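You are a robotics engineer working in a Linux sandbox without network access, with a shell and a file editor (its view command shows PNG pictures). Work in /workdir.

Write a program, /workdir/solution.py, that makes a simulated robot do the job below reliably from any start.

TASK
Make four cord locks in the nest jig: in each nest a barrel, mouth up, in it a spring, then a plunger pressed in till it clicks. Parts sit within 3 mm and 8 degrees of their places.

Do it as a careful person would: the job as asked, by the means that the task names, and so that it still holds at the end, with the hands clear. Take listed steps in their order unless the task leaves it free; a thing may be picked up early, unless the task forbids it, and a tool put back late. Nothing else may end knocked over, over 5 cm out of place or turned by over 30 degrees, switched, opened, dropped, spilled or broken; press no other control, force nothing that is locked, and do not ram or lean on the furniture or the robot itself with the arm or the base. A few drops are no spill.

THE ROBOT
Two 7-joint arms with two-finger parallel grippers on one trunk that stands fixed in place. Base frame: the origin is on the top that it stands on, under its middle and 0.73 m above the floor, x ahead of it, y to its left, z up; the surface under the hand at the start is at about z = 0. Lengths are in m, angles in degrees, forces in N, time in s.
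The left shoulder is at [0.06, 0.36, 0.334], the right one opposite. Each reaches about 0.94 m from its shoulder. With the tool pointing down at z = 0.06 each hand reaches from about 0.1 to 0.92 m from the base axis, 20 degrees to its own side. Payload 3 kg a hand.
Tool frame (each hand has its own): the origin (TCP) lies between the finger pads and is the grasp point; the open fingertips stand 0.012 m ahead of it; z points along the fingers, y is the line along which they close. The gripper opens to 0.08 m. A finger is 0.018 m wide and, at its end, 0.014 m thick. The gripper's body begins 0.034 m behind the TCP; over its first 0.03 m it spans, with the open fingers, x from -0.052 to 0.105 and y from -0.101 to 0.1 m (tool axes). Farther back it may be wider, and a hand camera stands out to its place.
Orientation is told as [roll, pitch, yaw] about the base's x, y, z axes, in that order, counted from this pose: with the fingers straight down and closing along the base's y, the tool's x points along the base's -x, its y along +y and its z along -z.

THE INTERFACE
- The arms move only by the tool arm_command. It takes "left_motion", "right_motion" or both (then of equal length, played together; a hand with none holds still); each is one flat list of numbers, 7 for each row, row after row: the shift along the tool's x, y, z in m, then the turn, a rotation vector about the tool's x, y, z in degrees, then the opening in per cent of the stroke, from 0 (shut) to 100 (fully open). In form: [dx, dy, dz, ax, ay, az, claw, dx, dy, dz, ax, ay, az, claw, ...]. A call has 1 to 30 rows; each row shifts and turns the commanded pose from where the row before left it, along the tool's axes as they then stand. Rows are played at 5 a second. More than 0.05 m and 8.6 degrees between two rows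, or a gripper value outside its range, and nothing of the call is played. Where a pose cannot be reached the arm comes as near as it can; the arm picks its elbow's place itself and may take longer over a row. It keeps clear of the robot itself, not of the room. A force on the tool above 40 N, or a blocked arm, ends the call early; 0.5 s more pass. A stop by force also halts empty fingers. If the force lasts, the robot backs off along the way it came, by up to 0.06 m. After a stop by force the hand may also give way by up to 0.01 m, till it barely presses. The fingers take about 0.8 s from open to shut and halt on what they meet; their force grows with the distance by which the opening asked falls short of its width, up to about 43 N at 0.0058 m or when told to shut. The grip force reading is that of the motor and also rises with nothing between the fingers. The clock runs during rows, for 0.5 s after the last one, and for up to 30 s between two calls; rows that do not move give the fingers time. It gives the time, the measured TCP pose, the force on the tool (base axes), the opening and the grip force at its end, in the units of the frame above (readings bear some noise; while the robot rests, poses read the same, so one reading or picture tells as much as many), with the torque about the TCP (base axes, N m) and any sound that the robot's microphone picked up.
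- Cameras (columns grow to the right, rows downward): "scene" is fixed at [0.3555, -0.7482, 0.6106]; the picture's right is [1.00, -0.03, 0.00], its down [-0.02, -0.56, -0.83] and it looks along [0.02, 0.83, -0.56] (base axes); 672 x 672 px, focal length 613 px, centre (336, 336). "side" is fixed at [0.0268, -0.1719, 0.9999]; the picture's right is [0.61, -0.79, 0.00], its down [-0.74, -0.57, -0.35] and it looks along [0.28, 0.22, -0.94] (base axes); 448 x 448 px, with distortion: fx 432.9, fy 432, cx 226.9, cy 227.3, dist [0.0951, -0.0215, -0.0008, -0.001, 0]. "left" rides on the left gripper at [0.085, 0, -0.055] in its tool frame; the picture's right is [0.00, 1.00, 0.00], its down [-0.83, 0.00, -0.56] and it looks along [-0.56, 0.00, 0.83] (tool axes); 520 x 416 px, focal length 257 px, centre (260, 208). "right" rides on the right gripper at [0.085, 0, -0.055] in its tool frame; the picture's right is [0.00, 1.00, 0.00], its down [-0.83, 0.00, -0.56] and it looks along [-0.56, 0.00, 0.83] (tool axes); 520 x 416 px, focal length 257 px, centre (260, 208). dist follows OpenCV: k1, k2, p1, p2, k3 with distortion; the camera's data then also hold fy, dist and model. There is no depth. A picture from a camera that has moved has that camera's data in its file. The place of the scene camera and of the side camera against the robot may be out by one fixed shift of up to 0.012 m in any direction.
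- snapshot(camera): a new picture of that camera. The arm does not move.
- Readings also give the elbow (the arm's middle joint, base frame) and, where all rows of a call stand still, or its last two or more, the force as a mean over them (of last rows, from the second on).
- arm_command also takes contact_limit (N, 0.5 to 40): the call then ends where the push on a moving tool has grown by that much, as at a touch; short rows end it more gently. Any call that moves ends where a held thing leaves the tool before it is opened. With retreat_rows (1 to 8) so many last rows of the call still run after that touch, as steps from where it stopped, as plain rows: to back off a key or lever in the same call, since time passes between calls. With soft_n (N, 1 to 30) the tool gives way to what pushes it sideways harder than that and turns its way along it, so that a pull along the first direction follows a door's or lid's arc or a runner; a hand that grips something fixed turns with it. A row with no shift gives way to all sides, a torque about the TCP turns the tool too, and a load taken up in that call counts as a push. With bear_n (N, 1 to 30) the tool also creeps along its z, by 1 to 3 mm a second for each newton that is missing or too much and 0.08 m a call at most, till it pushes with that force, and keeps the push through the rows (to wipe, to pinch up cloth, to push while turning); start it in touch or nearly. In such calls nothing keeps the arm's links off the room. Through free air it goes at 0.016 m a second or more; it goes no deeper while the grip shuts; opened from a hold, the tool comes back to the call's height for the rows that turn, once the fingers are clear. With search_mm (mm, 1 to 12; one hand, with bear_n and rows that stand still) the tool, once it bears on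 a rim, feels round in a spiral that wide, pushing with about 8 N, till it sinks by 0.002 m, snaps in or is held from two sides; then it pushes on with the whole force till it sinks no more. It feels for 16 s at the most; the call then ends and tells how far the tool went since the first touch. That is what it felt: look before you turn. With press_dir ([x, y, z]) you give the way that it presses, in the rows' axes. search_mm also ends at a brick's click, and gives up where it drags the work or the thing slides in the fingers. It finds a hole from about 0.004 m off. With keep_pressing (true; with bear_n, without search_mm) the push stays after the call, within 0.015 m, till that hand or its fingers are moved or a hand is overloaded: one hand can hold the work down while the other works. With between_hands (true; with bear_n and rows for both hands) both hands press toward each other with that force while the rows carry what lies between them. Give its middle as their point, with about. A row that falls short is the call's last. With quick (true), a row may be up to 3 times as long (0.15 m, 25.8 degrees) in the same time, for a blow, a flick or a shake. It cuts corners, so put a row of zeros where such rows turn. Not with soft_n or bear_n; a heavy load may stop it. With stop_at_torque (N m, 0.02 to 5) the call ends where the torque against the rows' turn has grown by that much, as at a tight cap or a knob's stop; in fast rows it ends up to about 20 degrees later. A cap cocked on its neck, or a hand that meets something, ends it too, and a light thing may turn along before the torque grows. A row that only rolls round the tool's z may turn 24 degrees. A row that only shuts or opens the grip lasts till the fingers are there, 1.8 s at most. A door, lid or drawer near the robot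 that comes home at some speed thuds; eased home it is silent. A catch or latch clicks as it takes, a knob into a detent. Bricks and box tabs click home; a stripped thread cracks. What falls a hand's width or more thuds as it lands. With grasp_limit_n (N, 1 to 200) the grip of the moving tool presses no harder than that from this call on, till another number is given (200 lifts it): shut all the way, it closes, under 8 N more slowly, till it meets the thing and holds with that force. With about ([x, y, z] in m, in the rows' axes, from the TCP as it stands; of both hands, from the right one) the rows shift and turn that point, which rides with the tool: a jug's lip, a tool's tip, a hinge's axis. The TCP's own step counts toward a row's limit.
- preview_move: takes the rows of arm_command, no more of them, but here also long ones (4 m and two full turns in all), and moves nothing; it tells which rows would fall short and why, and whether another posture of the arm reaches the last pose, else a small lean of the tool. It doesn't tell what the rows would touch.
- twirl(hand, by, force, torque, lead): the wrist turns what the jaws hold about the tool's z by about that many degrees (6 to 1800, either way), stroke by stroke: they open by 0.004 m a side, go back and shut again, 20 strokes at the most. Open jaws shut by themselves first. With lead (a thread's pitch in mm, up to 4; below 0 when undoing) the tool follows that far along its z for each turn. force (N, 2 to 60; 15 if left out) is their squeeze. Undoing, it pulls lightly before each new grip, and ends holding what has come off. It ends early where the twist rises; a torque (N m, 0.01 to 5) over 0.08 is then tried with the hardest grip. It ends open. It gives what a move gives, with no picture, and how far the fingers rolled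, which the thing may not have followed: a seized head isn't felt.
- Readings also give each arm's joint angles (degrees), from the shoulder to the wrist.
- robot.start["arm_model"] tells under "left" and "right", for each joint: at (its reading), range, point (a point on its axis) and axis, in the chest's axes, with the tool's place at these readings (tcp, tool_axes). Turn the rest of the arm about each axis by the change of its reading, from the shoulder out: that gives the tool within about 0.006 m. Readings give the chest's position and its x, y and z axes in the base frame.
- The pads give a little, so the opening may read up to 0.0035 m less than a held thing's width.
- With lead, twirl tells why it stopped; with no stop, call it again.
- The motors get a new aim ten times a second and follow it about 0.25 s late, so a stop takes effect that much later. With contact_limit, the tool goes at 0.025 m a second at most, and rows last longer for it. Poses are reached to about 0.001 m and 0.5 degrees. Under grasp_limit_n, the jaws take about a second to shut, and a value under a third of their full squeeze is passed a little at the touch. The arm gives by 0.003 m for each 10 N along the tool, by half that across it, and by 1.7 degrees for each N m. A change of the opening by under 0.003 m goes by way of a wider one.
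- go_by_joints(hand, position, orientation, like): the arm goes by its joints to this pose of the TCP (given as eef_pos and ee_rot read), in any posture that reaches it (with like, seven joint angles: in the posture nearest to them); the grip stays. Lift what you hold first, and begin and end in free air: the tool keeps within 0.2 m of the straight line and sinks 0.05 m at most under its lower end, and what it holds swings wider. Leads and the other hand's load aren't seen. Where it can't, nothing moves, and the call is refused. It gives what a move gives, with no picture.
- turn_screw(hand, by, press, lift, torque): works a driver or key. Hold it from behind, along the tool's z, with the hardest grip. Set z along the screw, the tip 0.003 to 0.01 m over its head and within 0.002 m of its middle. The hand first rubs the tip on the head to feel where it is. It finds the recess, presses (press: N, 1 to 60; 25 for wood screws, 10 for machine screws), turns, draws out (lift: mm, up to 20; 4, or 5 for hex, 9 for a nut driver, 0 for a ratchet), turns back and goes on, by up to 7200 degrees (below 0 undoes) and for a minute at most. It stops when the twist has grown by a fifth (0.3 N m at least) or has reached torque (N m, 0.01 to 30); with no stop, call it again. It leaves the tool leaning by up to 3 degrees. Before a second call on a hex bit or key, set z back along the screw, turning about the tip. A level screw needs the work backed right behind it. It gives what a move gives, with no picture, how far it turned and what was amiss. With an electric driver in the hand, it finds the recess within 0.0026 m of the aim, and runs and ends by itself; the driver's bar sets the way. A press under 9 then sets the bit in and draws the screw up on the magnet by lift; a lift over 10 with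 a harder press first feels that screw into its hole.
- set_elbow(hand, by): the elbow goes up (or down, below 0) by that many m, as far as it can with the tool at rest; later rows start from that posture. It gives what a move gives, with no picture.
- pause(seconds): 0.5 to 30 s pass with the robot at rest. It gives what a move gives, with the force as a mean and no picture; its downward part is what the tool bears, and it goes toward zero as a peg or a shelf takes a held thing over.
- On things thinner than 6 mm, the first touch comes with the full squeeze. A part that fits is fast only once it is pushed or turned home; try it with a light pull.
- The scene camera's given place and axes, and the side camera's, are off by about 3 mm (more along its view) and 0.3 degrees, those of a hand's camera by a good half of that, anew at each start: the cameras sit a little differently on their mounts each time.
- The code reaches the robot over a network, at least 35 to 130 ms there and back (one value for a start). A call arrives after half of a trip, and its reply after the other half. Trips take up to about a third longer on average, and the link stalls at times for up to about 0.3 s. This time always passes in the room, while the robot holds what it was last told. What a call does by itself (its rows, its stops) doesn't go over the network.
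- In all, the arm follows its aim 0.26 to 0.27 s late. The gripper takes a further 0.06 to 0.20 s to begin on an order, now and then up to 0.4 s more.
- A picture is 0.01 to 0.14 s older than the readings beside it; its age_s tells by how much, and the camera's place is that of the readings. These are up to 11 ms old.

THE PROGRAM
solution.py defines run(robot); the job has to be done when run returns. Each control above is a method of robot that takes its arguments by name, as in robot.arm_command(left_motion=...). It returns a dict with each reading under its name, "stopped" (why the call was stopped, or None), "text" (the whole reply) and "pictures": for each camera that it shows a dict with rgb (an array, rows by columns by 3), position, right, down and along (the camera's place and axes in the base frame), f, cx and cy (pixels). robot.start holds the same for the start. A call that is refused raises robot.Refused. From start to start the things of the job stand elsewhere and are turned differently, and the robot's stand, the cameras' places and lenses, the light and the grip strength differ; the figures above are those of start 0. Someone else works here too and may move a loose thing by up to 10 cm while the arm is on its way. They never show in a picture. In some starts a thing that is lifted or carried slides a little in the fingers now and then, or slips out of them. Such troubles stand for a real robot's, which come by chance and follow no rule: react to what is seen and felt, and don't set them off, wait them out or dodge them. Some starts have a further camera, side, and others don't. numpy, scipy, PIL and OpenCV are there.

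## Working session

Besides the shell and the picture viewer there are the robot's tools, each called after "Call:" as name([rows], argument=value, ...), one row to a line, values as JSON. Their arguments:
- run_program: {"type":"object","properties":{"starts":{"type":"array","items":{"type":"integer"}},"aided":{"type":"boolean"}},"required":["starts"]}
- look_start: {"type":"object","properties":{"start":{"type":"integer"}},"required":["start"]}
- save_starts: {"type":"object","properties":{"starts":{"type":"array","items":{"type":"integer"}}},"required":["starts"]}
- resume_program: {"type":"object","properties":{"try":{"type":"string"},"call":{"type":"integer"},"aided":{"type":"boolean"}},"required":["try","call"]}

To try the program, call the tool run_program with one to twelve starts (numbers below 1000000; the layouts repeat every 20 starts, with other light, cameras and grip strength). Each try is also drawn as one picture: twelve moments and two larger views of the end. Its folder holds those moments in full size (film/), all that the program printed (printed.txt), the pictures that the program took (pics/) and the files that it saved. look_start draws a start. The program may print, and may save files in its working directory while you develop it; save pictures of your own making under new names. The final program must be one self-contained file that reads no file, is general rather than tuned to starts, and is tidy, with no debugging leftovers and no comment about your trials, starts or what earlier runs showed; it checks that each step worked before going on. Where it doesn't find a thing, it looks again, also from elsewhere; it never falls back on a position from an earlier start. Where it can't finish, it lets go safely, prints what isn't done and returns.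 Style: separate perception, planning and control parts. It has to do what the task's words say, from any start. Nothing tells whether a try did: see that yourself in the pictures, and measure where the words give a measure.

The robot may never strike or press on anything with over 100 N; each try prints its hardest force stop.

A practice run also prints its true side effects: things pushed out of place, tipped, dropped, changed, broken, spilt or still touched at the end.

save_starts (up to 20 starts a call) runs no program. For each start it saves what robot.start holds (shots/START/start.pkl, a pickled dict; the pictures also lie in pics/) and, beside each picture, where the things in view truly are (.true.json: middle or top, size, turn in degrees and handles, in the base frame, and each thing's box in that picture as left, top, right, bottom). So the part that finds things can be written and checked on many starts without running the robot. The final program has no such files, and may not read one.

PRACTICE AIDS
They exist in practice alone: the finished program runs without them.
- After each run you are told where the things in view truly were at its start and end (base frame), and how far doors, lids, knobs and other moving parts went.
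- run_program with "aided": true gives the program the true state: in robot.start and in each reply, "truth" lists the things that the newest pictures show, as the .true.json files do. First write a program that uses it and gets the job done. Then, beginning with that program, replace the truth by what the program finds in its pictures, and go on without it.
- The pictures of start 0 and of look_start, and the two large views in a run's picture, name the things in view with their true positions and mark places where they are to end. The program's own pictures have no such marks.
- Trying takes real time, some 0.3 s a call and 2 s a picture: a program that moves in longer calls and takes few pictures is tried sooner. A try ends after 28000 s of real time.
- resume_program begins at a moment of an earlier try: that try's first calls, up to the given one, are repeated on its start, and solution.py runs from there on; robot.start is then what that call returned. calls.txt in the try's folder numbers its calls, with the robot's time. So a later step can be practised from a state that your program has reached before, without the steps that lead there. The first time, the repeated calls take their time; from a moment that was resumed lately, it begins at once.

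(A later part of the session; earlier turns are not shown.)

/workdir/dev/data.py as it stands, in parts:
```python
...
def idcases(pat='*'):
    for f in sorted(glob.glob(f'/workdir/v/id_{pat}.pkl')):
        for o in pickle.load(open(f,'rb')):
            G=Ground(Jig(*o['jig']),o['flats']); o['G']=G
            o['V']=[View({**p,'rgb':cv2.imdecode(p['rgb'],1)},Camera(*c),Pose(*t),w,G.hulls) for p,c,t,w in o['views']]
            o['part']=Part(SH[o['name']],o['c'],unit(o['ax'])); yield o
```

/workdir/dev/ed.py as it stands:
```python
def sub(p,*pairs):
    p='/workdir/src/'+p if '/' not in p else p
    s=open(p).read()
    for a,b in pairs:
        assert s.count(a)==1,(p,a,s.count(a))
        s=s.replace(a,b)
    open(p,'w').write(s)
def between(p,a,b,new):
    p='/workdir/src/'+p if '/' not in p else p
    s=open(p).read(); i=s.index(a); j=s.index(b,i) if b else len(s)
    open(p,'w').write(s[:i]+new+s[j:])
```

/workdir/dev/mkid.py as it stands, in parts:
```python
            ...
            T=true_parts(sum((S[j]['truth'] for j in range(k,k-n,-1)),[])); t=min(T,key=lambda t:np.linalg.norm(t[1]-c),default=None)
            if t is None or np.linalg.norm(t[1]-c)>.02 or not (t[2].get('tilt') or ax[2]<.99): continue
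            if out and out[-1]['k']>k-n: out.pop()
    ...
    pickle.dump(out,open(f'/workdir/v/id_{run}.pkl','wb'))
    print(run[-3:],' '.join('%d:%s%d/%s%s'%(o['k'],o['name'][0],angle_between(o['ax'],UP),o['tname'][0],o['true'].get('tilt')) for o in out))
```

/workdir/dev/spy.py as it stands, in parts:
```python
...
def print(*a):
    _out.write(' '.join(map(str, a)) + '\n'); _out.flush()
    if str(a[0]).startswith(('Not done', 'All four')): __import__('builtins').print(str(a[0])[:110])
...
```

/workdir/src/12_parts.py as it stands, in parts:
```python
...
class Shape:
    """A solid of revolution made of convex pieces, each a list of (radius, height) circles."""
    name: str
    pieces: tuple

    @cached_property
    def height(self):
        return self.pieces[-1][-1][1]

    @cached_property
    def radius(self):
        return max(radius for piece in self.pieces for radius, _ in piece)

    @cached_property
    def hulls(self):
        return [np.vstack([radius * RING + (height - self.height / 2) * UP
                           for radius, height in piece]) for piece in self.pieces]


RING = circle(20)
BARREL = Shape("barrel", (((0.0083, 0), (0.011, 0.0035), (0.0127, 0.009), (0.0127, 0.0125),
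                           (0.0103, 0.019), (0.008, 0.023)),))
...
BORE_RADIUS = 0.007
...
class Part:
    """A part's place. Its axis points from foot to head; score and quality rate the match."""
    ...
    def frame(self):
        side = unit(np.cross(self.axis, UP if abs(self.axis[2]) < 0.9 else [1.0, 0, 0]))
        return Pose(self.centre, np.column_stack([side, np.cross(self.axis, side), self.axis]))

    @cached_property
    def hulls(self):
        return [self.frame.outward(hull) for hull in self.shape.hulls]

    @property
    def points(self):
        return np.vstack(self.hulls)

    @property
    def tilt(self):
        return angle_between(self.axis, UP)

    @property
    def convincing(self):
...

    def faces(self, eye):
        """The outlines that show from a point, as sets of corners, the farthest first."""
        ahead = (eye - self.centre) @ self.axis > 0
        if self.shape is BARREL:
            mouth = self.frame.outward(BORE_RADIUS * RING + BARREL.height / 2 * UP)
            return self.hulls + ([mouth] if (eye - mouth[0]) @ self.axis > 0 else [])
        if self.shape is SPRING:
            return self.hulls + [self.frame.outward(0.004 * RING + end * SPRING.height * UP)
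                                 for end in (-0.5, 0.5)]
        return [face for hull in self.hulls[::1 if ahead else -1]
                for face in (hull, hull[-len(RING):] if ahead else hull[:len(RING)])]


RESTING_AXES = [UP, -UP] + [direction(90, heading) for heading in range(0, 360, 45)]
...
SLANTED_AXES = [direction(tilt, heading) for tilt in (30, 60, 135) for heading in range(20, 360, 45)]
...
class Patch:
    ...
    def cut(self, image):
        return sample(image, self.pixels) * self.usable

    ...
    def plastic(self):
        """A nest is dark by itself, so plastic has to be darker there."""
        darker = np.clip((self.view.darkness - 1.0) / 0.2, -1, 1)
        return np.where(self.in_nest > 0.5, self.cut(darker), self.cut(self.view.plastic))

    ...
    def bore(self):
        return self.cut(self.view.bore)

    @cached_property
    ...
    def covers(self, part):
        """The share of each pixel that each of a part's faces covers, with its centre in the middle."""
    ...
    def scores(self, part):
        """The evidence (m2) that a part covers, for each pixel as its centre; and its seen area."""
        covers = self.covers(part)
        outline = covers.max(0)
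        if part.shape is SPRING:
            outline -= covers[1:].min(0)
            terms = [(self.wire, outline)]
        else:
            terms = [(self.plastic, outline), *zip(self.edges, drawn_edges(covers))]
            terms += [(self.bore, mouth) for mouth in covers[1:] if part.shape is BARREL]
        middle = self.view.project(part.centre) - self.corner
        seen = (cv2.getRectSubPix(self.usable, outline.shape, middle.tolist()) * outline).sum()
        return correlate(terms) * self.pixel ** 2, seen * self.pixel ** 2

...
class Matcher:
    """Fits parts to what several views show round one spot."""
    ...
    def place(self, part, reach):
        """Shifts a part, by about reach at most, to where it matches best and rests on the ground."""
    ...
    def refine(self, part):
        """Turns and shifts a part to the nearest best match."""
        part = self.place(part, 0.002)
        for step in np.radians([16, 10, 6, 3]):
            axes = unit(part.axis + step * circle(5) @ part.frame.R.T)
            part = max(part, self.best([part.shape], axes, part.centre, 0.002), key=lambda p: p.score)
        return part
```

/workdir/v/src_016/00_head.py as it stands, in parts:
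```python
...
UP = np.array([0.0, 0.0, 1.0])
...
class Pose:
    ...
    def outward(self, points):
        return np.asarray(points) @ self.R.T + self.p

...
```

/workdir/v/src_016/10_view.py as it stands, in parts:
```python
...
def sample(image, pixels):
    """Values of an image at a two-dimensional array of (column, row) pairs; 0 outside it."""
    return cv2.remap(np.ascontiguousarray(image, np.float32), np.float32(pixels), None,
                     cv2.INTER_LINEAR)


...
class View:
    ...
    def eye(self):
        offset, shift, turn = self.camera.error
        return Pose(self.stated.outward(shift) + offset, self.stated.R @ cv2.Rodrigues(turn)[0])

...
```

View /workdir/v/a.png

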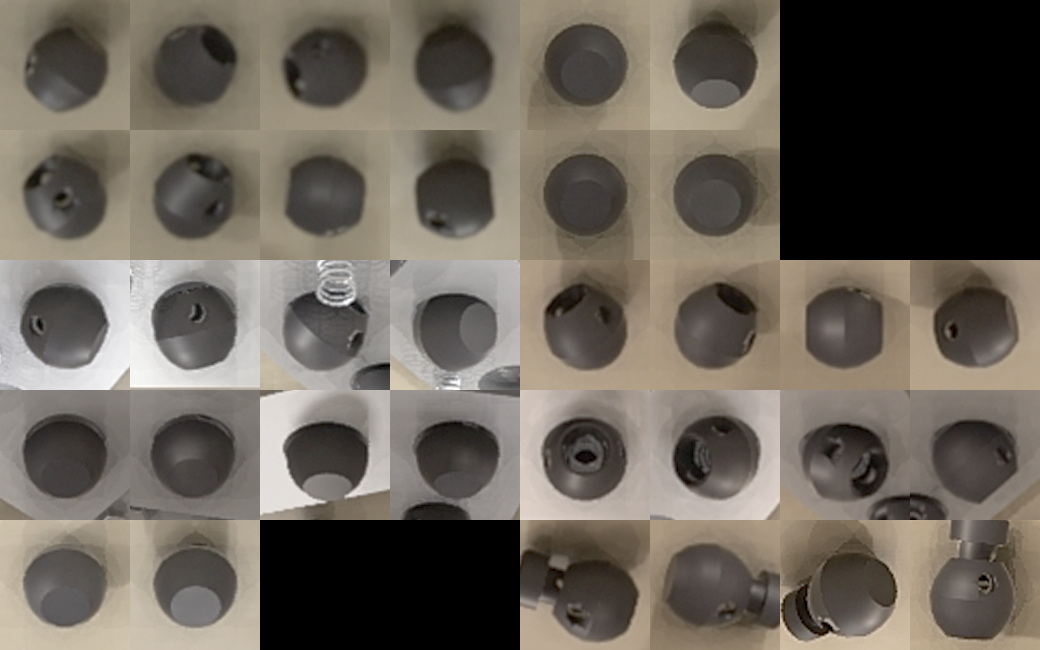

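```bash
cd /workdir/dev && sed -i "s/or not (t\[2\].get('tilt') or ax\[2\]<.99): continue/: continue/; s/for o in out))$/for o in out if o['true'].get('tilt')))/" mkid.py && (python mkid.py 016_start{125,134,138,131} > /dev/null & python mkid.py 016_start{137,127,116,143} >/dev/null; wait); python - <<'E'
from ed import *
sub('12_parts.py',('''(((0.0083, 0), (0.011, 0.0035), (0.0127''','''(((0.0075, 0), (0.0108, 0.0035), (0.0127'''),
('''            mouth = self.frame.outward(BORE_RADIUS * RING + BARREL.height / 2 * UP)
            return self.hulls + ([mouth] if (eye - mouth[0]) @ self.axis > 0 else [])
''','''            end = self.frame.outward(BORE_RADIUS * RING + (ahead - 0.5) * BARREL.height * UP)
            return self.hulls + [end] * int(((eye - end[0]) @ self.axis > 0) == ahead)
'''),
('''        ahead = (eye - self.centre) @ self.axis > 0
''','''        ahead = self.points_at(eye)
'''),
('''    def faces(self, eye):''','''    def points_at(self, eye):
        return (eye - self.centre) @ self.axis > 0

    def faces(self, eye):'''),
('''        return self.cut(self.view.bore)
''','''        """Evidence of a barrel's bore, which is darker than the plastic round it; from -1 to 1."""
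        shade = -np.log(sample(self.view.grey, self.pixels) + 10)
        near = np.linalg.norm(self.pixels - self.pixels.mean((0, 1)), axis=2) * self.pixel < 0.016
        body = shade[near & (self.plastic >= min(0.5, self.plastic[near].max()))]
        return np.clip((shade - np.percentile(body, BP) - BT) / BW, -1, 1) * self.usable
'''),
('''            terms += [(self.bore, mouth) for mouth in covers[1:] if part.shape is BARREL]
''','''        if part.shape is BARREL and part.points_at(self.eye.p):
            terms += [(self.bore, mouth) for mouth in covers[1:]]
'''))
between('10_view.py','''    @property
    def bore(self):''','''    @cached_property
    def wire''','')
E
cat > t74.py <<'E'
import data
from data import *
data.BP,data.BT,data.BW=[float(x) for x in sys.argv[1].split(',')]
out=[];n=0
for o in idcases():
    if o['tname']!='barrel' or (o['true']['tilt']==0 and o['run']>'017') or o['true']['tilt']==101: continue
    if o['true']['tilt']==0 and o['k']%2: continue
    m=Matcher(o['V'],o['c'],o['G']); c=m.place(Part(BARREL,o['c'],UP),.006).centre
    A=[m.place(Part(BARREL,c,a),.003) for a in RESTING_AXES+SLANTED_AXES]
    up,dn=m.place(A[0],.002),m.place(A[1],.002); free=m.refine(max(A,key=lambda p:p.score)); tt=o['true']['tilt']; n+=1
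    out.append('%s%d:%d(%.2f,%.2f)'%('*'+o['run'][-3:]+'/%d '%o['k'] if abs(tt-free.tilt)>18 else '',tt,free.tilt,up.score/free.score,dn.score/free.score))
print(sys.argv[1],n,' '.join(out).replace('0.','.'))
E
python t74.py 40,.2,.12 & python t74.py 40,.3,.12; wait
```

```text
40,.2,.12 72 0:3(.99,.88) 0:0(1.00,.97) 0:0(1.00,.84) 0:2(1.00,.88) 0:0(1.00,.85) 0:2(.99,.88) 0:2(1.00,.87) 0:0(1.00,.87) 0:0(1.00,.84) 0:2(1.00,.85) 0:2(.99,.86) 0:0(1.00,.84) 0:0(1.00,.86) 0:0(1.00,.92) 0:0(1.00,.87) 0:0(1.00,.88) 90:88(.79,.95) 62:60(.67,.85) *104/145 64:177(.83,.99) *104/152 90:180(.87,1.00) *104/165 64:180(.83,1.00) *109/101 117:176(.79,.99) 90:90(.73,.87) *109/170 117:174(.78,.97) 62:62(.76,.90) 180:180(.79,1.00) 180:180(.84,1.00) 180:177(.84,.99) 180:177(.85,.99) 180:180(.85,1.00) 180:180(.81,1.00) 180:180(.81,1.00) 180:180(.86,1.00) 180:180(.80,1.00) 180:177(.84,.99) 180:180(.80,1.00) 90:90(.68,.86) 59:59(.70,.85) 90:90(.75,.93) 180:180(.87,1.00) 180:180(.80,1.00) 62:64(.76,.90) 180:180(.83,1.00) 180:180(.80,1.00) 180:180(.81,1.00) 180:180(.81,1.00) 49:51(.75,.89) *119/112 62:174(.83,1.00) 90:88(.75,.92) 64:61(.68,.89) *119/217 64:174(.77,1.00) 49:47(.74,.89) *119/276 64:177(.81,1.00) 62:64(.83,.98) *119/290 64:180(.83,1.00) 64:63(.79,.96) 59:58(.64,.74) 59:57(.66,.75) 59:57(.66,.76) 59:57(.66,.75) 59:57(.67,.76) 59:57(.64,.74) 49:50(.66,.79) *121/149 62:180(.83,1.00) 90:90(.79,.95) 64:63(.72,.92) 90:87(.70,.92) 90:87(.72,.93) 90:87(.71,.93) 90:90(.71,.92) 90:90(.75,.90) 90:90(.80,.96)
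40,.3,.12 72 0:7(.99,.88) 0:0(1.00,.99) 0:0(1.00,.85) 0:2(1.00,.89) 0:0(1.00,.86) 0:2(.99,.89) 0:2(1.00,.88) 0:0(1.00,.87) 0:0(1.00,.84) 0:2(1.00,.86) 0:2(.99,.87) 0:0(1.00,.85) 0:0(1.00,.88) 0:0(1.00,.93) 0:0(1.00,.87) 0:0(1.00,.88) 90:88(.78,.95) 62:60(.67,.86) *104/145 64:177(.83,.99) *104/152 90:180(.84,1.00) *104/165 64:180(.83,1.00) *109/101 117:176(.79,.99) 90:90(.72,.88) *109/170 117:174(.77,.97) 62:62(.75,.91) 180:180(.79,1.00) 180:180(.84,1.00) 180:177(.84,.99) 180:177(.85,.99) 180:180(.85,1.00) 180:180(.81,1.00) 180:180(.81,1.00) 180:180(.86,1.00) 180:180(.80,1.00) 180:177(.84,.99) 180:180(.80,1.00) 90:90(.68,.87) 59:59(.70,.87) 90:90(.75,.95) 180:180(.87,1.00) 180:180(.80,1.00) 62:64(.76,.91) 180:180(.83,1.00) 180:180(.80,1.00) 180:180(.81,1.00) 180:180(.81,1.00) *119/98 49:173(.83,.99) *119/112 62:174(.82,1.00) *119/125 90:180(.81,1.00) *119/171 64:172(.76,.99) *119/217 64:174(.76,1.00) 49:47(.75,.90) *119/276 64:177(.79,1.00) *119/283 62:180(.84,1.00) *119/290 64:180(.81,1.00) *119/297 64:177(.80,1.00) 59:58(.65,.75) 59:57(.67,.76) 59:57(.67,.77) 59:57(.67,.76) 59:57(.67,.77) 59:57(.65,.75) 49:50(.66,.80) *121/149 62:180(.83,1.00) 90:90(.77,.95) 64:63(.73,.93) 90:87(.70,.93) 90:87(.72,.93) 90:87(.71,.93) 90:90(.71,.93) 90:90(.72,.90) 90:90(.78,.96)
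```

```bash
cd /workdir/dev && sed -i 's/- BT) \/ BW, -1, 1) \* self.usable/- BT) \/ BW, -BL, BH) * self.usable/' ../src/12_parts.py && cat > t74.py <<'E'
import data
from data import *
C=[o for o in idcases() if o['tname']=='barrel' and not((o['true']['tilt']==0 and (o['run']>'017' or o['k']%4)) or o['true']['tilt']==101 or (o['k']>300 and o['true']['tilt'] in (59,180)))]
for arg in sys.argv[1:]:
  data.BP,data.BT,data.BW,data.BL,data.BH=[float(x) for x in arg.split(',')]
  R={0:[],180:[],90:[]}; bad=[]
  for o in C:
    V=[replace(v) for v in o['V']]; m=Matcher(V,o['c'],o['G']); c=m.place(Part(BARREL,o['c'],UP),.006).centre
    A=[m.place(Part(BARREL,c,a),.003) for a in RESTING_AXES+SLANTED_AXES]
    up,dn=m.place(A[0],.002),m.place(A[1],.002); free=m.refine(max(A[2:],key=lambda p:p.score)); tt=o['true']['tilt']
    fs=free.score*(18<free.tilt<162)
    if tt==0: R[0].append(up.score/max(dn.score,fs))
    elif tt==180: R[180].append(dn.score/max(up.score,fs))
    else:
        R[90].append(fs/max(up.score,dn.score))
        if abs(tt-free.tilt)>10: bad.append('%s/%d %d:%d'%(o['run'][-3:],o['k'],tt,free.tilt))
  print(arg,{k:(len(v),np.sort(v)[:5].round(2).tolist()) for k,v in R.items()},bad,flush=True)
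E
python t74.py 40,.2,.12,1,1 40,.1,.1,1,2 & python t74.py 50,.12,.1,1,1 50,.15,.1,1,3; wait
```

```text
40,.2,.12,1,1 {0: (8, [1.03, 1.09, 1.13, 1.15, 1.16]), 180: (5, [1.07, 1.12, 1.14, 1.15, 1.18]), 90: (33, [0.92, 0.94, 0.95, 0.96, 0.97])} ['104/152 90:101', '109/101 117:90', '109/170 117:67', '119/276 64:104', '119/290 64:112', '121/149 62:90']
50,.12,.1,1,1 {0: (8, [1.03, 1.09, 1.13, 1.16, 1.16]), 180: (5, [1.12, 1.14, 1.14, 1.17, 1.18]), 90: (33, [0.93, 0.94, 0.95, 0.95, 0.96])} ['104/152 90:100', '109/101 117:90', '109/170 117:86', '119/276 64:104', '119/290 64:102', '121/149 62:92']
40,.1,.1,1,2 {0: (8, [1.1, 1.21, 1.28, 1.31, 1.31]), 180: (5, [1.03, 1.07, 1.09, 1.11, 1.14]), 90: (33, [0.97, 0.98, 1.0, 1.02, 1.03])} ['109/101 117:63', '109/170 117:65', '119/98 49:69', '121/149 62:90']
50,.15,.1,1,3 {0: (8, [1.11, 1.29, 1.39, 1.42, 1.43]), 180: (5, [1.07, 1.09, 1.09, 1.11, 1.18]), 90: (33, [0.94, 0.97, 0.98, 1.03, 1.07])} ['104/152 90:101', '109/101 117:90', '119/290 64:104', '121/149 62:101']
```

```bash
cd /workdir && wc -l src/*.py && cat src/00_head.py src/10_view.py src/12_parts.py
```

```text
   92 src/00_head.py
  228 src/10_view.py
  102 src/11_jig.py
  245 src/12_parts.py
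  124 src/13_scene.py
  109 src/14_close.py
  109 src/20_kin.py
   94 src/21_space.py
  229 src/22_plan.py
  144 src/23_grasp.py
   95 src/24_task.py
  153 src/30_arm.py
  322 src/31_job.py
 2046 total
"""Assembles four cord locks (barrel, spring, plunger) in the nest jig.

The file has four parts: geometry, perception, planning and control.
Lengths are in m and forces in N. Angles are in degrees, except for joint angles (radians).
"""
import itertools
import re
from contextlib import contextmanager, suppress
from dataclasses import dataclass, field, replace
from functools import cache, cached_property

import cv2
import numpy as np
from scipy import ndimage
from scipy.optimize import least_squares
from scipy.spatial.transform import Rotation

# ======================================================================================
# Geometry
# ======================================================================================

UP = np.array([0.0, 0.0, 1.0])
TOOL_DOWN = np.diag([-1.0, 1.0, -1.0])
STROKE = 0.08
FINGER_TIP = 0.012
FINGER_HALF_WIDTH = 0.009


def unit(v):
    return v / np.linalg.norm(v, axis=-1, keepdims=True)


def angle_between(a, b):
    return np.degrees(np.arccos(np.clip(np.dot(a, b), -1.0, 1.0)))


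def apart(a, b):
    """Horizontal distance between two points."""
    return np.hypot(a[0] - b[0], a[1] - b[1])


@dataclass(frozen=True, eq=False)
class Pose:
    """A frame: its origin p, and its axes as the columns of R."""
    p: np.ndarray
    R: np.ndarray

    @staticmethod
    def from_reading(position, roll_pitch_yaw):
        turn = Rotation.from_euler("xyz", roll_pitch_yaw, degrees=True).as_matrix()
        return Pose(np.array(position, float), turn @ TOOL_DOWN)

    @staticmethod
    def leaning(position, yaw, lean):
        """A tool pose with level jaws; a positive lean raises the camera's side."""
        return Pose.from_reading(position, [0.0, lean, yaw])

    def roll_pitch_yaw(self):
        return Rotation.from_matrix(self.R @ TOOL_DOWN).as_euler("xyz", degrees=True)

    def outward(self, points):
        return np.asarray(points) @ self.R.T + self.p

    def inward(self, points):
        return (np.asarray(points) - self.p) @ self.R

    def shifted(self, by):
        return Pose(self.p + by, self.R)


def circle(count):
    angles = np.arange(count) * 2 * np.pi / count
    return np.column_stack([np.cos(angles), np.sin(angles), 0 * angles])


def direction(tilt, heading):
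    tilt, heading = np.radians([tilt, heading])
    return np.array([np.sin(tilt) * np.cos(heading), np.sin(tilt) * np.sin(heading), np.cos(tilt)])


def box_corners(xs, ys, zs):
    return np.array(list(itertools.product(xs, ys, zs)))


def finger_hulls(opening):
    """Corners of the convex pieces of both fingers, in the tool frame."""
    # Cross sections from the tip back: z, half width, inner face and outer face.
    sections = [(FINGER_TIP, 0.009, 0.0, 0.0142), (-0.007, 0.009, 0.0, 0.0155),
                (-0.024, 0.0105, 0.004, 0.0265), (-0.036, 0.0105, 0.004, 0.0265)]
    cuts = [box_corners((-w, w), (inner, outer), (z,)) + [0, opening / 2, 0]
            for z, w, inner, outer in sections]
    return [np.vstack(pair) * [1, side, 1] for pair in zip(cuts, cuts[1:]) for side in (1, -1)]


# ======================================================================================
# Perception
# ======================================================================================

BENCH_X, BENCH_Y = (-0.05, 0.75), (-0.62, 0.58)
CELL = 0.002
GRID_SHAPE = tuple(round((b - a) / CELL) for a, b in (BENCH_X, BENCH_Y))


def bench_grid(z, cell=CELL):
    """Points of a level grid over the bench: rows run along x, columns along y."""
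    xs, ys = (np.arange(round((b - a) / cell)) * cell + a for a, b in (BENCH_X, BENCH_Y))
    return np.stack(np.broadcast_arrays(xs[:, None], ys, z), -1).astype(np.float32)


def cells_of(points):
    """The points' indices in an array over the bench's grid."""
    cells = np.round((np.asarray(points)[..., :2] - [BENCH_X[0], BENCH_Y[0]]) / CELL).astype(int)
    return tuple(np.clip(cells[..., k], 0, GRID_SHAPE[k] - 1) for k in (0, 1))


def footprint(corners):
    """The cells of the bench's grid under a convex thing."""
    cells = (corners[:, 1::-1] - [BENCH_Y[0], BENCH_X[0]]) / CELL
    outline = cv2.convexHull(np.int32(cells * 16))
    return cv2.fillConvexPoly(np.zeros(GRID_SHAPE, np.uint8), outline, 1, shift=4) > 0


def disc(radius):
    size = 2 * int(round(radius)) + 1
    return cv2.getStructuringElement(cv2.MORPH_ELLIPSE, (size, size))


def blur(image, sigma):
    return cv2.GaussianBlur(image.astype(np.float32), (0, 0), sigma)


def distance_to(mask):
    return cv2.distanceTransform(np.uint8(~mask), cv2.DIST_L2, 5).clip(0, 1e4)


def sample(image, pixels):
    """Values of an image at a two-dimensional array of (column, row) pairs; 0 outside it."""
    return cv2.remap(np.ascontiguousarray(image, np.float32), np.float32(pixels), None,
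                     cv2.INTER_LINEAR)


@dataclass
class Camera:
    """What is learnt about a hand's camera.

    The rows of error are the offset of the arm's readings (base axes), and the shift and the
    turn of the camera on its mount (camera axes).
    """
    error: np.ndarray = field(default_factory=lambda: np.zeros((3, 3)))
    bench_hue: np.ndarray = field(default_factory=lambda: np.zeros(2))
    bench_grey: float = 160.0


@dataclass(frozen=True, eq=False)
class View:
    """A picture of a hand's camera, with the tool's state and the low things known to be there."""
    picture: dict
    camera: Camera
    reading: Pose
    opening: float
    low_things: tuple = ()

    @property
    def tool(self):
        return self.reading.shifted(self.camera.error[0])

    @cached_property
    def stated(self):
        axes = np.column_stack([self.picture[name] for name in ("right", "down", "along")])
        return Pose(np.array(self.picture["position"]), axes)

    @property
    def eye(self):
        offset, shift, turn = self.camera.error
        return Pose(self.stated.outward(shift) + offset, self.stated.R @ cv2.Rodrigues(turn)[0])

    @property
    def focal(self):
        return self.picture["f"]

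    @cached_property
    def middle(self):
        return np.array([self.picture["cx"], self.picture["cy"]]) - 0.5

    def knowing(self, ground):
        return replace(self, low_things=ground.hulls)

    def project(self, points):
        local = self.eye.inward(points)
        pixels = local[..., :2] * (self.focal / np.maximum(local[..., 2:], 1e-3)) + self.middle
        return np.clip(pixels, -5000, 5000)

    def on_level(self, pixels, z):
        """The points at height z that show at these pixels."""
        eye, flat = self.eye, (pixels - self.middle) / self.focal
        rays = np.column_stack([flat, np.ones(len(flat))]) @ eye.R.T
        return eye.p + rays * (z - eye.p[2]) / np.minimum(rays[:, 2:], -1e-3)

    def pixel_size(self, point):
        return np.linalg.norm(point - self.stated.p) / self.focal

    def span(self, width):
        """About how many pixels a width on the bench spans; always an odd number."""
        return int(width * self.focal / (self.stated.p[2] - 0.015)) | 1

    def stencil(self, hulls, grow=0):
        """The pixels covered by convex things, each given by its corners."""
        mask = np.zeros(self.picture["rgb"].shape[:2], np.uint8)
        for corners in hulls:
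            if self.eye.inward(corners)[:, 2].max() > 0.02:
                outline = cv2.convexHull(self.project(corners).round().astype(np.int32))
                cv2.fillConvexPoly(mask, outline, 1)
        return cv2.dilate(mask, disc(grow)) > 0

    def look_up(self, image, points, mask=None):
        """Values of an image at a two-dimensional array of points; NaN where they are not seen."""
        pixels = self.project(points)
        values = sample(image, pixels)
        values[sample(self.clear if mask is None else mask, pixels) < 0.99] = np.nan
        return values

    @cached_property
    def clear(self):
        """Where the own fingers do not block the picture."""
        fingers = [self.tool.outward(hull) for hull in finger_hulls(self.opening)]
        return ~self.stencil(fingers, grow=3 if self.camera.error.any() else 9)

    @cached_property
    def bare(self):
        """Where the bench's own colour shows, lit or in shade, which is a little warmer."""
        shade = np.clip(np.log(self.camera.bench_grey / (self.grey + 1)), -0.2, 0.6)
        coldness, level = blur(self.coldness + 0.11 * shade, 0.8), 0.0
        plain = (coldness > -0.14) & (self.hue[..., 1] < 0.15)
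        for _ in range(4):
            bare = plain & (coldness < level + 0.05)
            share, total = (cv2.blur(np.float32(x), (71, 71)) for x in (bare, bare * coldness))
            level = np.maximum(total, 0) / (share + 0.1)
        return cv2.morphologyEx(np.uint8(bare), cv2.MORPH_OPEN, disc(2)) > 0

    def large_things(self, fringe=0.0):
        """Where things much wider than any part show, less a fringe of that width."""
        cores = distance_to(self.bare | self.stencil(self.low_things)) > self.span(0.03)
        return distance_to(cores) <= self.span(0.03 - fringe) + 1

    @cached_property
    def unobstructed(self):
        """Where a part could show; it may stand in front of a large thing's fringe."""
        return self.clear & ~self.large_things(fringe=0.018)

    @property
    def grey(self):
        return blur(self.picture["rgb"], 0.5).mean(2)

    @cached_property
    def raw_hue(self):
        """Log ratios of blue to green and of red to green, which shade hardly changes."""
        red, green, blue = cv2.split(np.log(blur(self.picture["rgb"], 0.8) + 4))
        return cv2.merge([blue - green, red - green])

    @property
    def hue(self):
        return self.raw_hue - np.float32(self.camera.bench_hue)

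    @property
    def coldness(self):
        """How much nearer to grey than the bench each pixel is; wood and the tray lie below 0."""
        return self.hue @ np.float32([1, -0.5])

    @property
    def tone(self):
        """Log brightness, lowered where the colour is neutral: black plastic has a sheen."""
        red = blur(self.picture["rgb"][..., 0], 0.6)
        return np.log(red + 4) - 2 * np.clip(self.hue[..., 0], 0, 0.2)

    def hollows(self, image, width):
        """How far an image lies below its surroundings, in spots narrower than width."""
        window = np.ones((self.span(width),) * 2)
        return cv2.morphologyEx(cv2.medianBlur(image, 5), cv2.MORPH_CLOSE, window) - image

    @cached_property
    def darkness(self):
        return self.hollows(self.tone, 0.046)

    @property
    def plastic(self):
        """Evidence of black plastic, from -1 to 1."""
        return np.clip((self.darkness - 0.8) / 0.35, -1, 1)

    @cached_property
    def wire(self):
        """Evidence of bright steel wire, from -1 to 1."""
        cold = self.hollows(-self.coldness, 0.02)
        dim = self.hollows(np.log(blur(self.picture["rgb"][..., 2], 1.0) + 4), 0.03)
        return np.clip(np.minimum((cold - 0.085) / 0.06, (0.5 - dim) / 0.15), -1, 1)


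def median_of_views(layers, least=1):
    """The median over views, leaving out NaN; 0 where fewer than least views see a point."""
    layers = np.stack(layers, -1)
    layers.sort(-1)
    count = np.isfinite(layers).sum(-1)
    lower, upper = (np.take_along_axis(layers, index[..., None], -1)[..., 0]
                    for index in (np.maximum(count - 1, 0) // 2, count // 2))
    return np.where(count >= least, (lower + upper) / 2, np.float32(0))


def learn_bench_colour(camera, views):
    """Takes the prevailing colour of the ground in front of the robot for the bench's."""
    ground = bench_grid(0.0, 0.01)
    ground = ground[None, (np.abs(ground[..., 0] - 0.24) < 0.16) & (np.abs(ground[..., 1]) < 0.3)]
    colours = [view.look_up(np.dstack([view.raw_hue, view.grey]), ground)[0]
               for view in views if view.camera is camera]
    *camera.bench_hue, camera.bench_grey = np.nanmedian(np.vstack(colours), 0)


def views_of(spot, views, most=5):
    """The nearest views that show a spot."""
    around = spot + 0.012 * circle(8)[None]
    showing = [view for view in views if sample(view.unobstructed, view.project(around)).mean() > 0.7]
    return sorted(showing, key=lambda view: view.pixel_size(spot))[:most]


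# ---- The parts ------------------------------------------------------------------------

@dataclass(frozen=True)
class Shape:
    """A solid of revolution made of convex pieces, each a list of (radius, height) circles."""
    name: str
    pieces: tuple

    @cached_property
    def height(self):
        return self.pieces[-1][-1][1]

    @cached_property
    def radius(self):
        return max(radius for piece in self.pieces for radius, _ in piece)

    @cached_property
    def hulls(self):
        return [np.vstack([radius * RING + (height - self.height / 2) * UP
                           for radius, height in piece]) for piece in self.pieces]


RING = circle(20)
BARREL = Shape("barrel", (((0.0075, 0), (0.0108, 0.0035), (0.0127, 0.009), (0.0127, 0.0125),
                           (0.0103, 0.019), (0.008, 0.023)),))
SPRING = Shape("spring", (((0.005, 0), (0.005, 0.014)),))
PLUNGER = Shape("plunger", (((0.0047, 0), (0.0057, 0.0015), (0.0057, 0.012)),
                            ((0.0088, 0.012), (0.0088, 0.018), (0.008, 0.019))))
THUMB_NUT = Shape("thumb nut", (((0.015, 0), (0.015, 0.015)),))
BORE_RADIUS = 0.007


@dataclass(frozen=True, eq=False)
class Part:
    """A part's place. Its axis points from foot to head; score and quality rate the match."""
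    shape: Shape
    centre: np.ndarray
    axis: np.ndarray
    score: float = 0.0
    quality: float = 0.0

    @staticmethod
    def standing(shape, foot):
        return Part(shape, foot + shape.height / 2 * UP, UP)

    @cached_property
    def frame(self):
        side = unit(np.cross(self.axis, UP if abs(self.axis[2]) < 0.9 else [1.0, 0, 0]))
        return Pose(self.centre, np.column_stack([side, np.cross(self.axis, side), self.axis]))

    @cached_property
    def hulls(self):
        return [self.frame.outward(hull) for hull in self.shape.hulls]

    @property
    def points(self):
        return np.vstack(self.hulls)

    @property
    def tilt(self):
        return angle_between(self.axis, UP)

    @property
    def convincing(self):
        return self.quality > (0.2 if self.shape is SPRING else 0.5)

    def at(self, height):
        """The point of the axis at a height above the part's foot."""
        return self.centre + (height - self.shape.height / 2) * self.axis

    def seen_from(self, pose):
        return replace(self, centre=pose.inward(self.centre), axis=self.axis @ pose.R)

    def carried_by(self, pose):
        return replace(self, centre=pose.outward(self.centre), axis=pose.R @ self.axis)

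    def points_at(self, eye):
        return (eye - self.centre) @ self.axis > 0

    def faces(self, eye):
        """The outlines that show from a point, as sets of corners, the farthest first."""
        ahead = self.points_at(eye)
        if self.shape is BARREL:
            end = self.frame.outward(BORE_RADIUS * RING + (ahead - 0.5) * BARREL.height * UP)
            return self.hulls + [end] * int(((eye - end[0]) @ self.axis > 0) == ahead)
        if self.shape is SPRING:
            return self.hulls + [self.frame.outward(0.004 * RING + end * SPRING.height * UP)
                                 for end in (-0.5, 0.5)]
        return [face for hull in self.hulls[::1 if ahead else -1]
                for face in (hull, hull[-len(RING):] if ahead else hull[:len(RING)])]


RESTING_AXES = [UP, -UP] + [direction(90, heading) for heading in range(0, 360, 45)]
SPRING_AXES = [UP] + RESTING_AXES[2:6]
EDGE_WORTH = 0.002
SLANTED_AXES = [direction(tilt, heading) for tilt in (30, 60, 135) for heading in range(20, 360, 45)]


def edge_directions(image, faint):
    """Vectors at twice each edge's angle, about 1 long where its slope is well above faint."""
    down, right = np.gradient(image)
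    energy = right ** 2 + down ** 2
    scale = (energy + blur(energy, 2.0)) / 2 + faint ** 2
    return (right ** 2 - down ** 2) / scale, 2 * right * down / scale


def drawn_edges(covers):
    """The edges of faces that are drawn one over another."""
    drawing = np.zeros_like(covers[0])
    for shade, cover in zip((1, 2, -1, 1), covers):
        drawing += cover * (shade - drawing)
    return edge_directions(drawing, 0.3)


def correlate(terms):
    return sum(cv2.filter2D(np.float32(evidence), -1, template, borderType=cv2.BORDER_CONSTANT)
               for evidence, template in terms)


class Patch:
    """The evidence in one view round one spot, against which outlines are matched."""

    def __init__(self, view, spot, usable, nests=()):
        self.view, self.eye = view, view.eye
        self.pixel = float(self.eye.inward(spot)[2] / view.focal)
        half = int(0.036 / self.pixel)
        self.corner = view.project(spot).round() - half
        steps = np.arange(2 * half + 1)
        self.pixels = np.dstack(np.meshgrid(steps, steps)) + self.corner
        self.usable = sample(usable, self.pixels)
        self.in_nest = sample(view.stencil([nest + NEST_RADIUS * RING for nest in nests]), self.pixels)

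    def cut(self, image):
        return sample(image, self.pixels) * self.usable

    @cached_property
    def plastic(self):
        """A nest is dark by itself, so plastic has to be darker there."""
        darker = np.clip((self.view.darkness - 1.0) / 0.2, -1, 1)
        return np.where(self.in_nest > 0.5, self.cut(darker), self.cut(self.view.plastic))

    @cached_property
    def edges(self):
        off_rims = 1 - cv2.morphologyEx(self.in_nest, cv2.MORPH_GRADIENT, disc(2))
        light = blur(np.log(sample(self.view.grey, self.pixels) + 10), 0.7)
        weight = cv2.erode(self.usable, disc(1)) * off_rims * (EDGE_WORTH / self.pixel)
        return [layer * weight for layer in edge_directions(light, 0.025)]

    @cached_property
    def bore(self):
        """Evidence of a barrel's bore, which is darker than the plastic round it; from -1 to 1."""
        shade = -np.log(sample(self.view.grey, self.pixels) + 10)
        near = np.linalg.norm(self.pixels - self.pixels.mean((0, 1)), axis=2) * self.pixel < 0.016
        body = shade[near & (self.plastic >= min(0.5, self.plastic[near].max()))]
        return np.clip((shade - np.percentile(body, BP) - BT) / BW, -BL, BH) * self.usable

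    @cached_property
    def wire(self):
        return self.cut(self.view.wire)

    @property
    def thin_lines(self):
        light, bar = np.log(sample(self.view.grey, self.pixels) + 30), np.ones((7, 1))
        return blur(cv2.morphologyEx(light, cv2.MORPH_CLOSE, bar)
                    - cv2.morphologyEx(light, cv2.MORPH_OPEN, bar), 1.2)

    def covers(self, part):
        """The share of each pixel that each of a part's faces covers, with its centre in the middle."""
        fine, middle = 4, self.view.project(part.centre)
        outlines = [self.view.project(face) - middle for face in part.faces(self.eye.p)]
        half = int(np.abs(np.vstack(outlines)).max()) + 3
        size, covers = 2 * half + 1, []
        for outline in outlines:
            canvas = np.zeros((size * fine, size * fine), np.uint8)
            corners = np.round(((outline + half + 0.5) * fine - 0.5) * 16).astype(np.int32)
            cv2.fillConvexPoly(canvas, cv2.convexHull(corners), 255, shift=4)
            covers.append(cv2.resize(canvas, (size, size), interpolation=cv2.INTER_AREA))
        return np.float32(covers) / 255

    def scores(self, part):
        """The evidence (m2) that a part covers, for each pixel as its centre; and its seen area."""
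        covers = self.covers(part)
        outline = covers.max(0)
        if part.shape is SPRING:
            outline -= covers[1:].min(0)
            terms = [(self.wire, outline)]
        else:
            terms = [(self.plastic, outline), *zip(self.edges, drawn_edges(covers))]
        if part.shape is BARREL and part.points_at(self.eye.p):
            terms += [(self.bore, mouth) for mouth in covers[1:]]
        middle = self.view.project(part.centre) - self.corner
        seen = (cv2.getRectSubPix(self.usable, outline.shape, middle.tolist()) * outline).sum()
        return correlate(terms) * self.pixel ** 2, seen * self.pixel ** 2

    def outline_quality(self, part):
        """How well a part's edges alone match, within a few pixels of its place."""
        covers = self.covers(part)
        scores = cv2.dilate(correlate(zip(self.edges, drawn_edges(covers))), disc(0.0015 / self.pixel))
        middle = self.view.project(part.centre) - self.corner
        return sample(scores, middle[None, None]).item() / covers.max(0).sum()


class Matcher:
    """Fits parts to what several views show round one spot."""
    LATTICE = box_corners(*[np.linspace(-1, 1, 7)] * 3)

    def __init__(self, views, spot, ground=None, others=()):
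        ignore = [hull for other in others for hull in other.hulls]
        self.spot, self.ground = spot, ground
        nests = ground.jig.nests() if ground else ()
        self.patches = [Patch(view, spot, view.unobstructed & ~view.stencil(ignore, grow=2), nests)
                        for view in views]
        self.weights = np.array([1 / patch.pixel for patch in self.patches])
        self.weights /= self.weights.sum()

    def place(self, part, reach):
        """Shifts a part, by about reach at most, to where it matches best and rests on the ground."""
        maps, areas = zip(*(patch.scores(part) for patch in self.patches))
        centre, limits = part.centre, (-1, 1)
        for zoom in (1, 4, 16):
            if self.ground and zoom < 16:
                limits = self.ground.resting_heights(replace(part, centre=centre))
            trials = np.r_[centre[:2], np.clip(centre[2], *limits)] + self.LATTICE * reach / zoom
            trials[:, 2] = np.clip(trials[:, 2], *limits)
            scores = self.weights @ [
                cv2.remap(scores, np.float32(patch.view.project(trials[None]) - patch.corner), None,
                          cv2.INTER_LANCZOS4)[0] for patch, scores in zip(self.patches, maps)]
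            centre = trials[scores.argmax()]
        area = max(self.weights @ areas, part.shape.radius ** 2)
        return Part(part.shape, centre, part.axis, scores.max(), scores.max() / area)

    def best(self, shapes, axes, centre=None, reach=0.006):
        centre = self.spot if centre is None else centre
        return max((self.place(Part(shape, centre, axis), reach) for shape in shapes for axis in axes),
                   key=lambda part: part.score)

    def refine(self, part):
        """Turns and shifts a part to the nearest best match."""
        part = self.place(part, 0.002)
        for step in np.radians([16, 10, 6, 3]):
            axes = unit(part.axis + step * circle(5) @ part.frame.R.T)
            part = max(part, self.best([part.shape], axes, part.centre, 0.002), key=lambda p: p.score)
        return part
```

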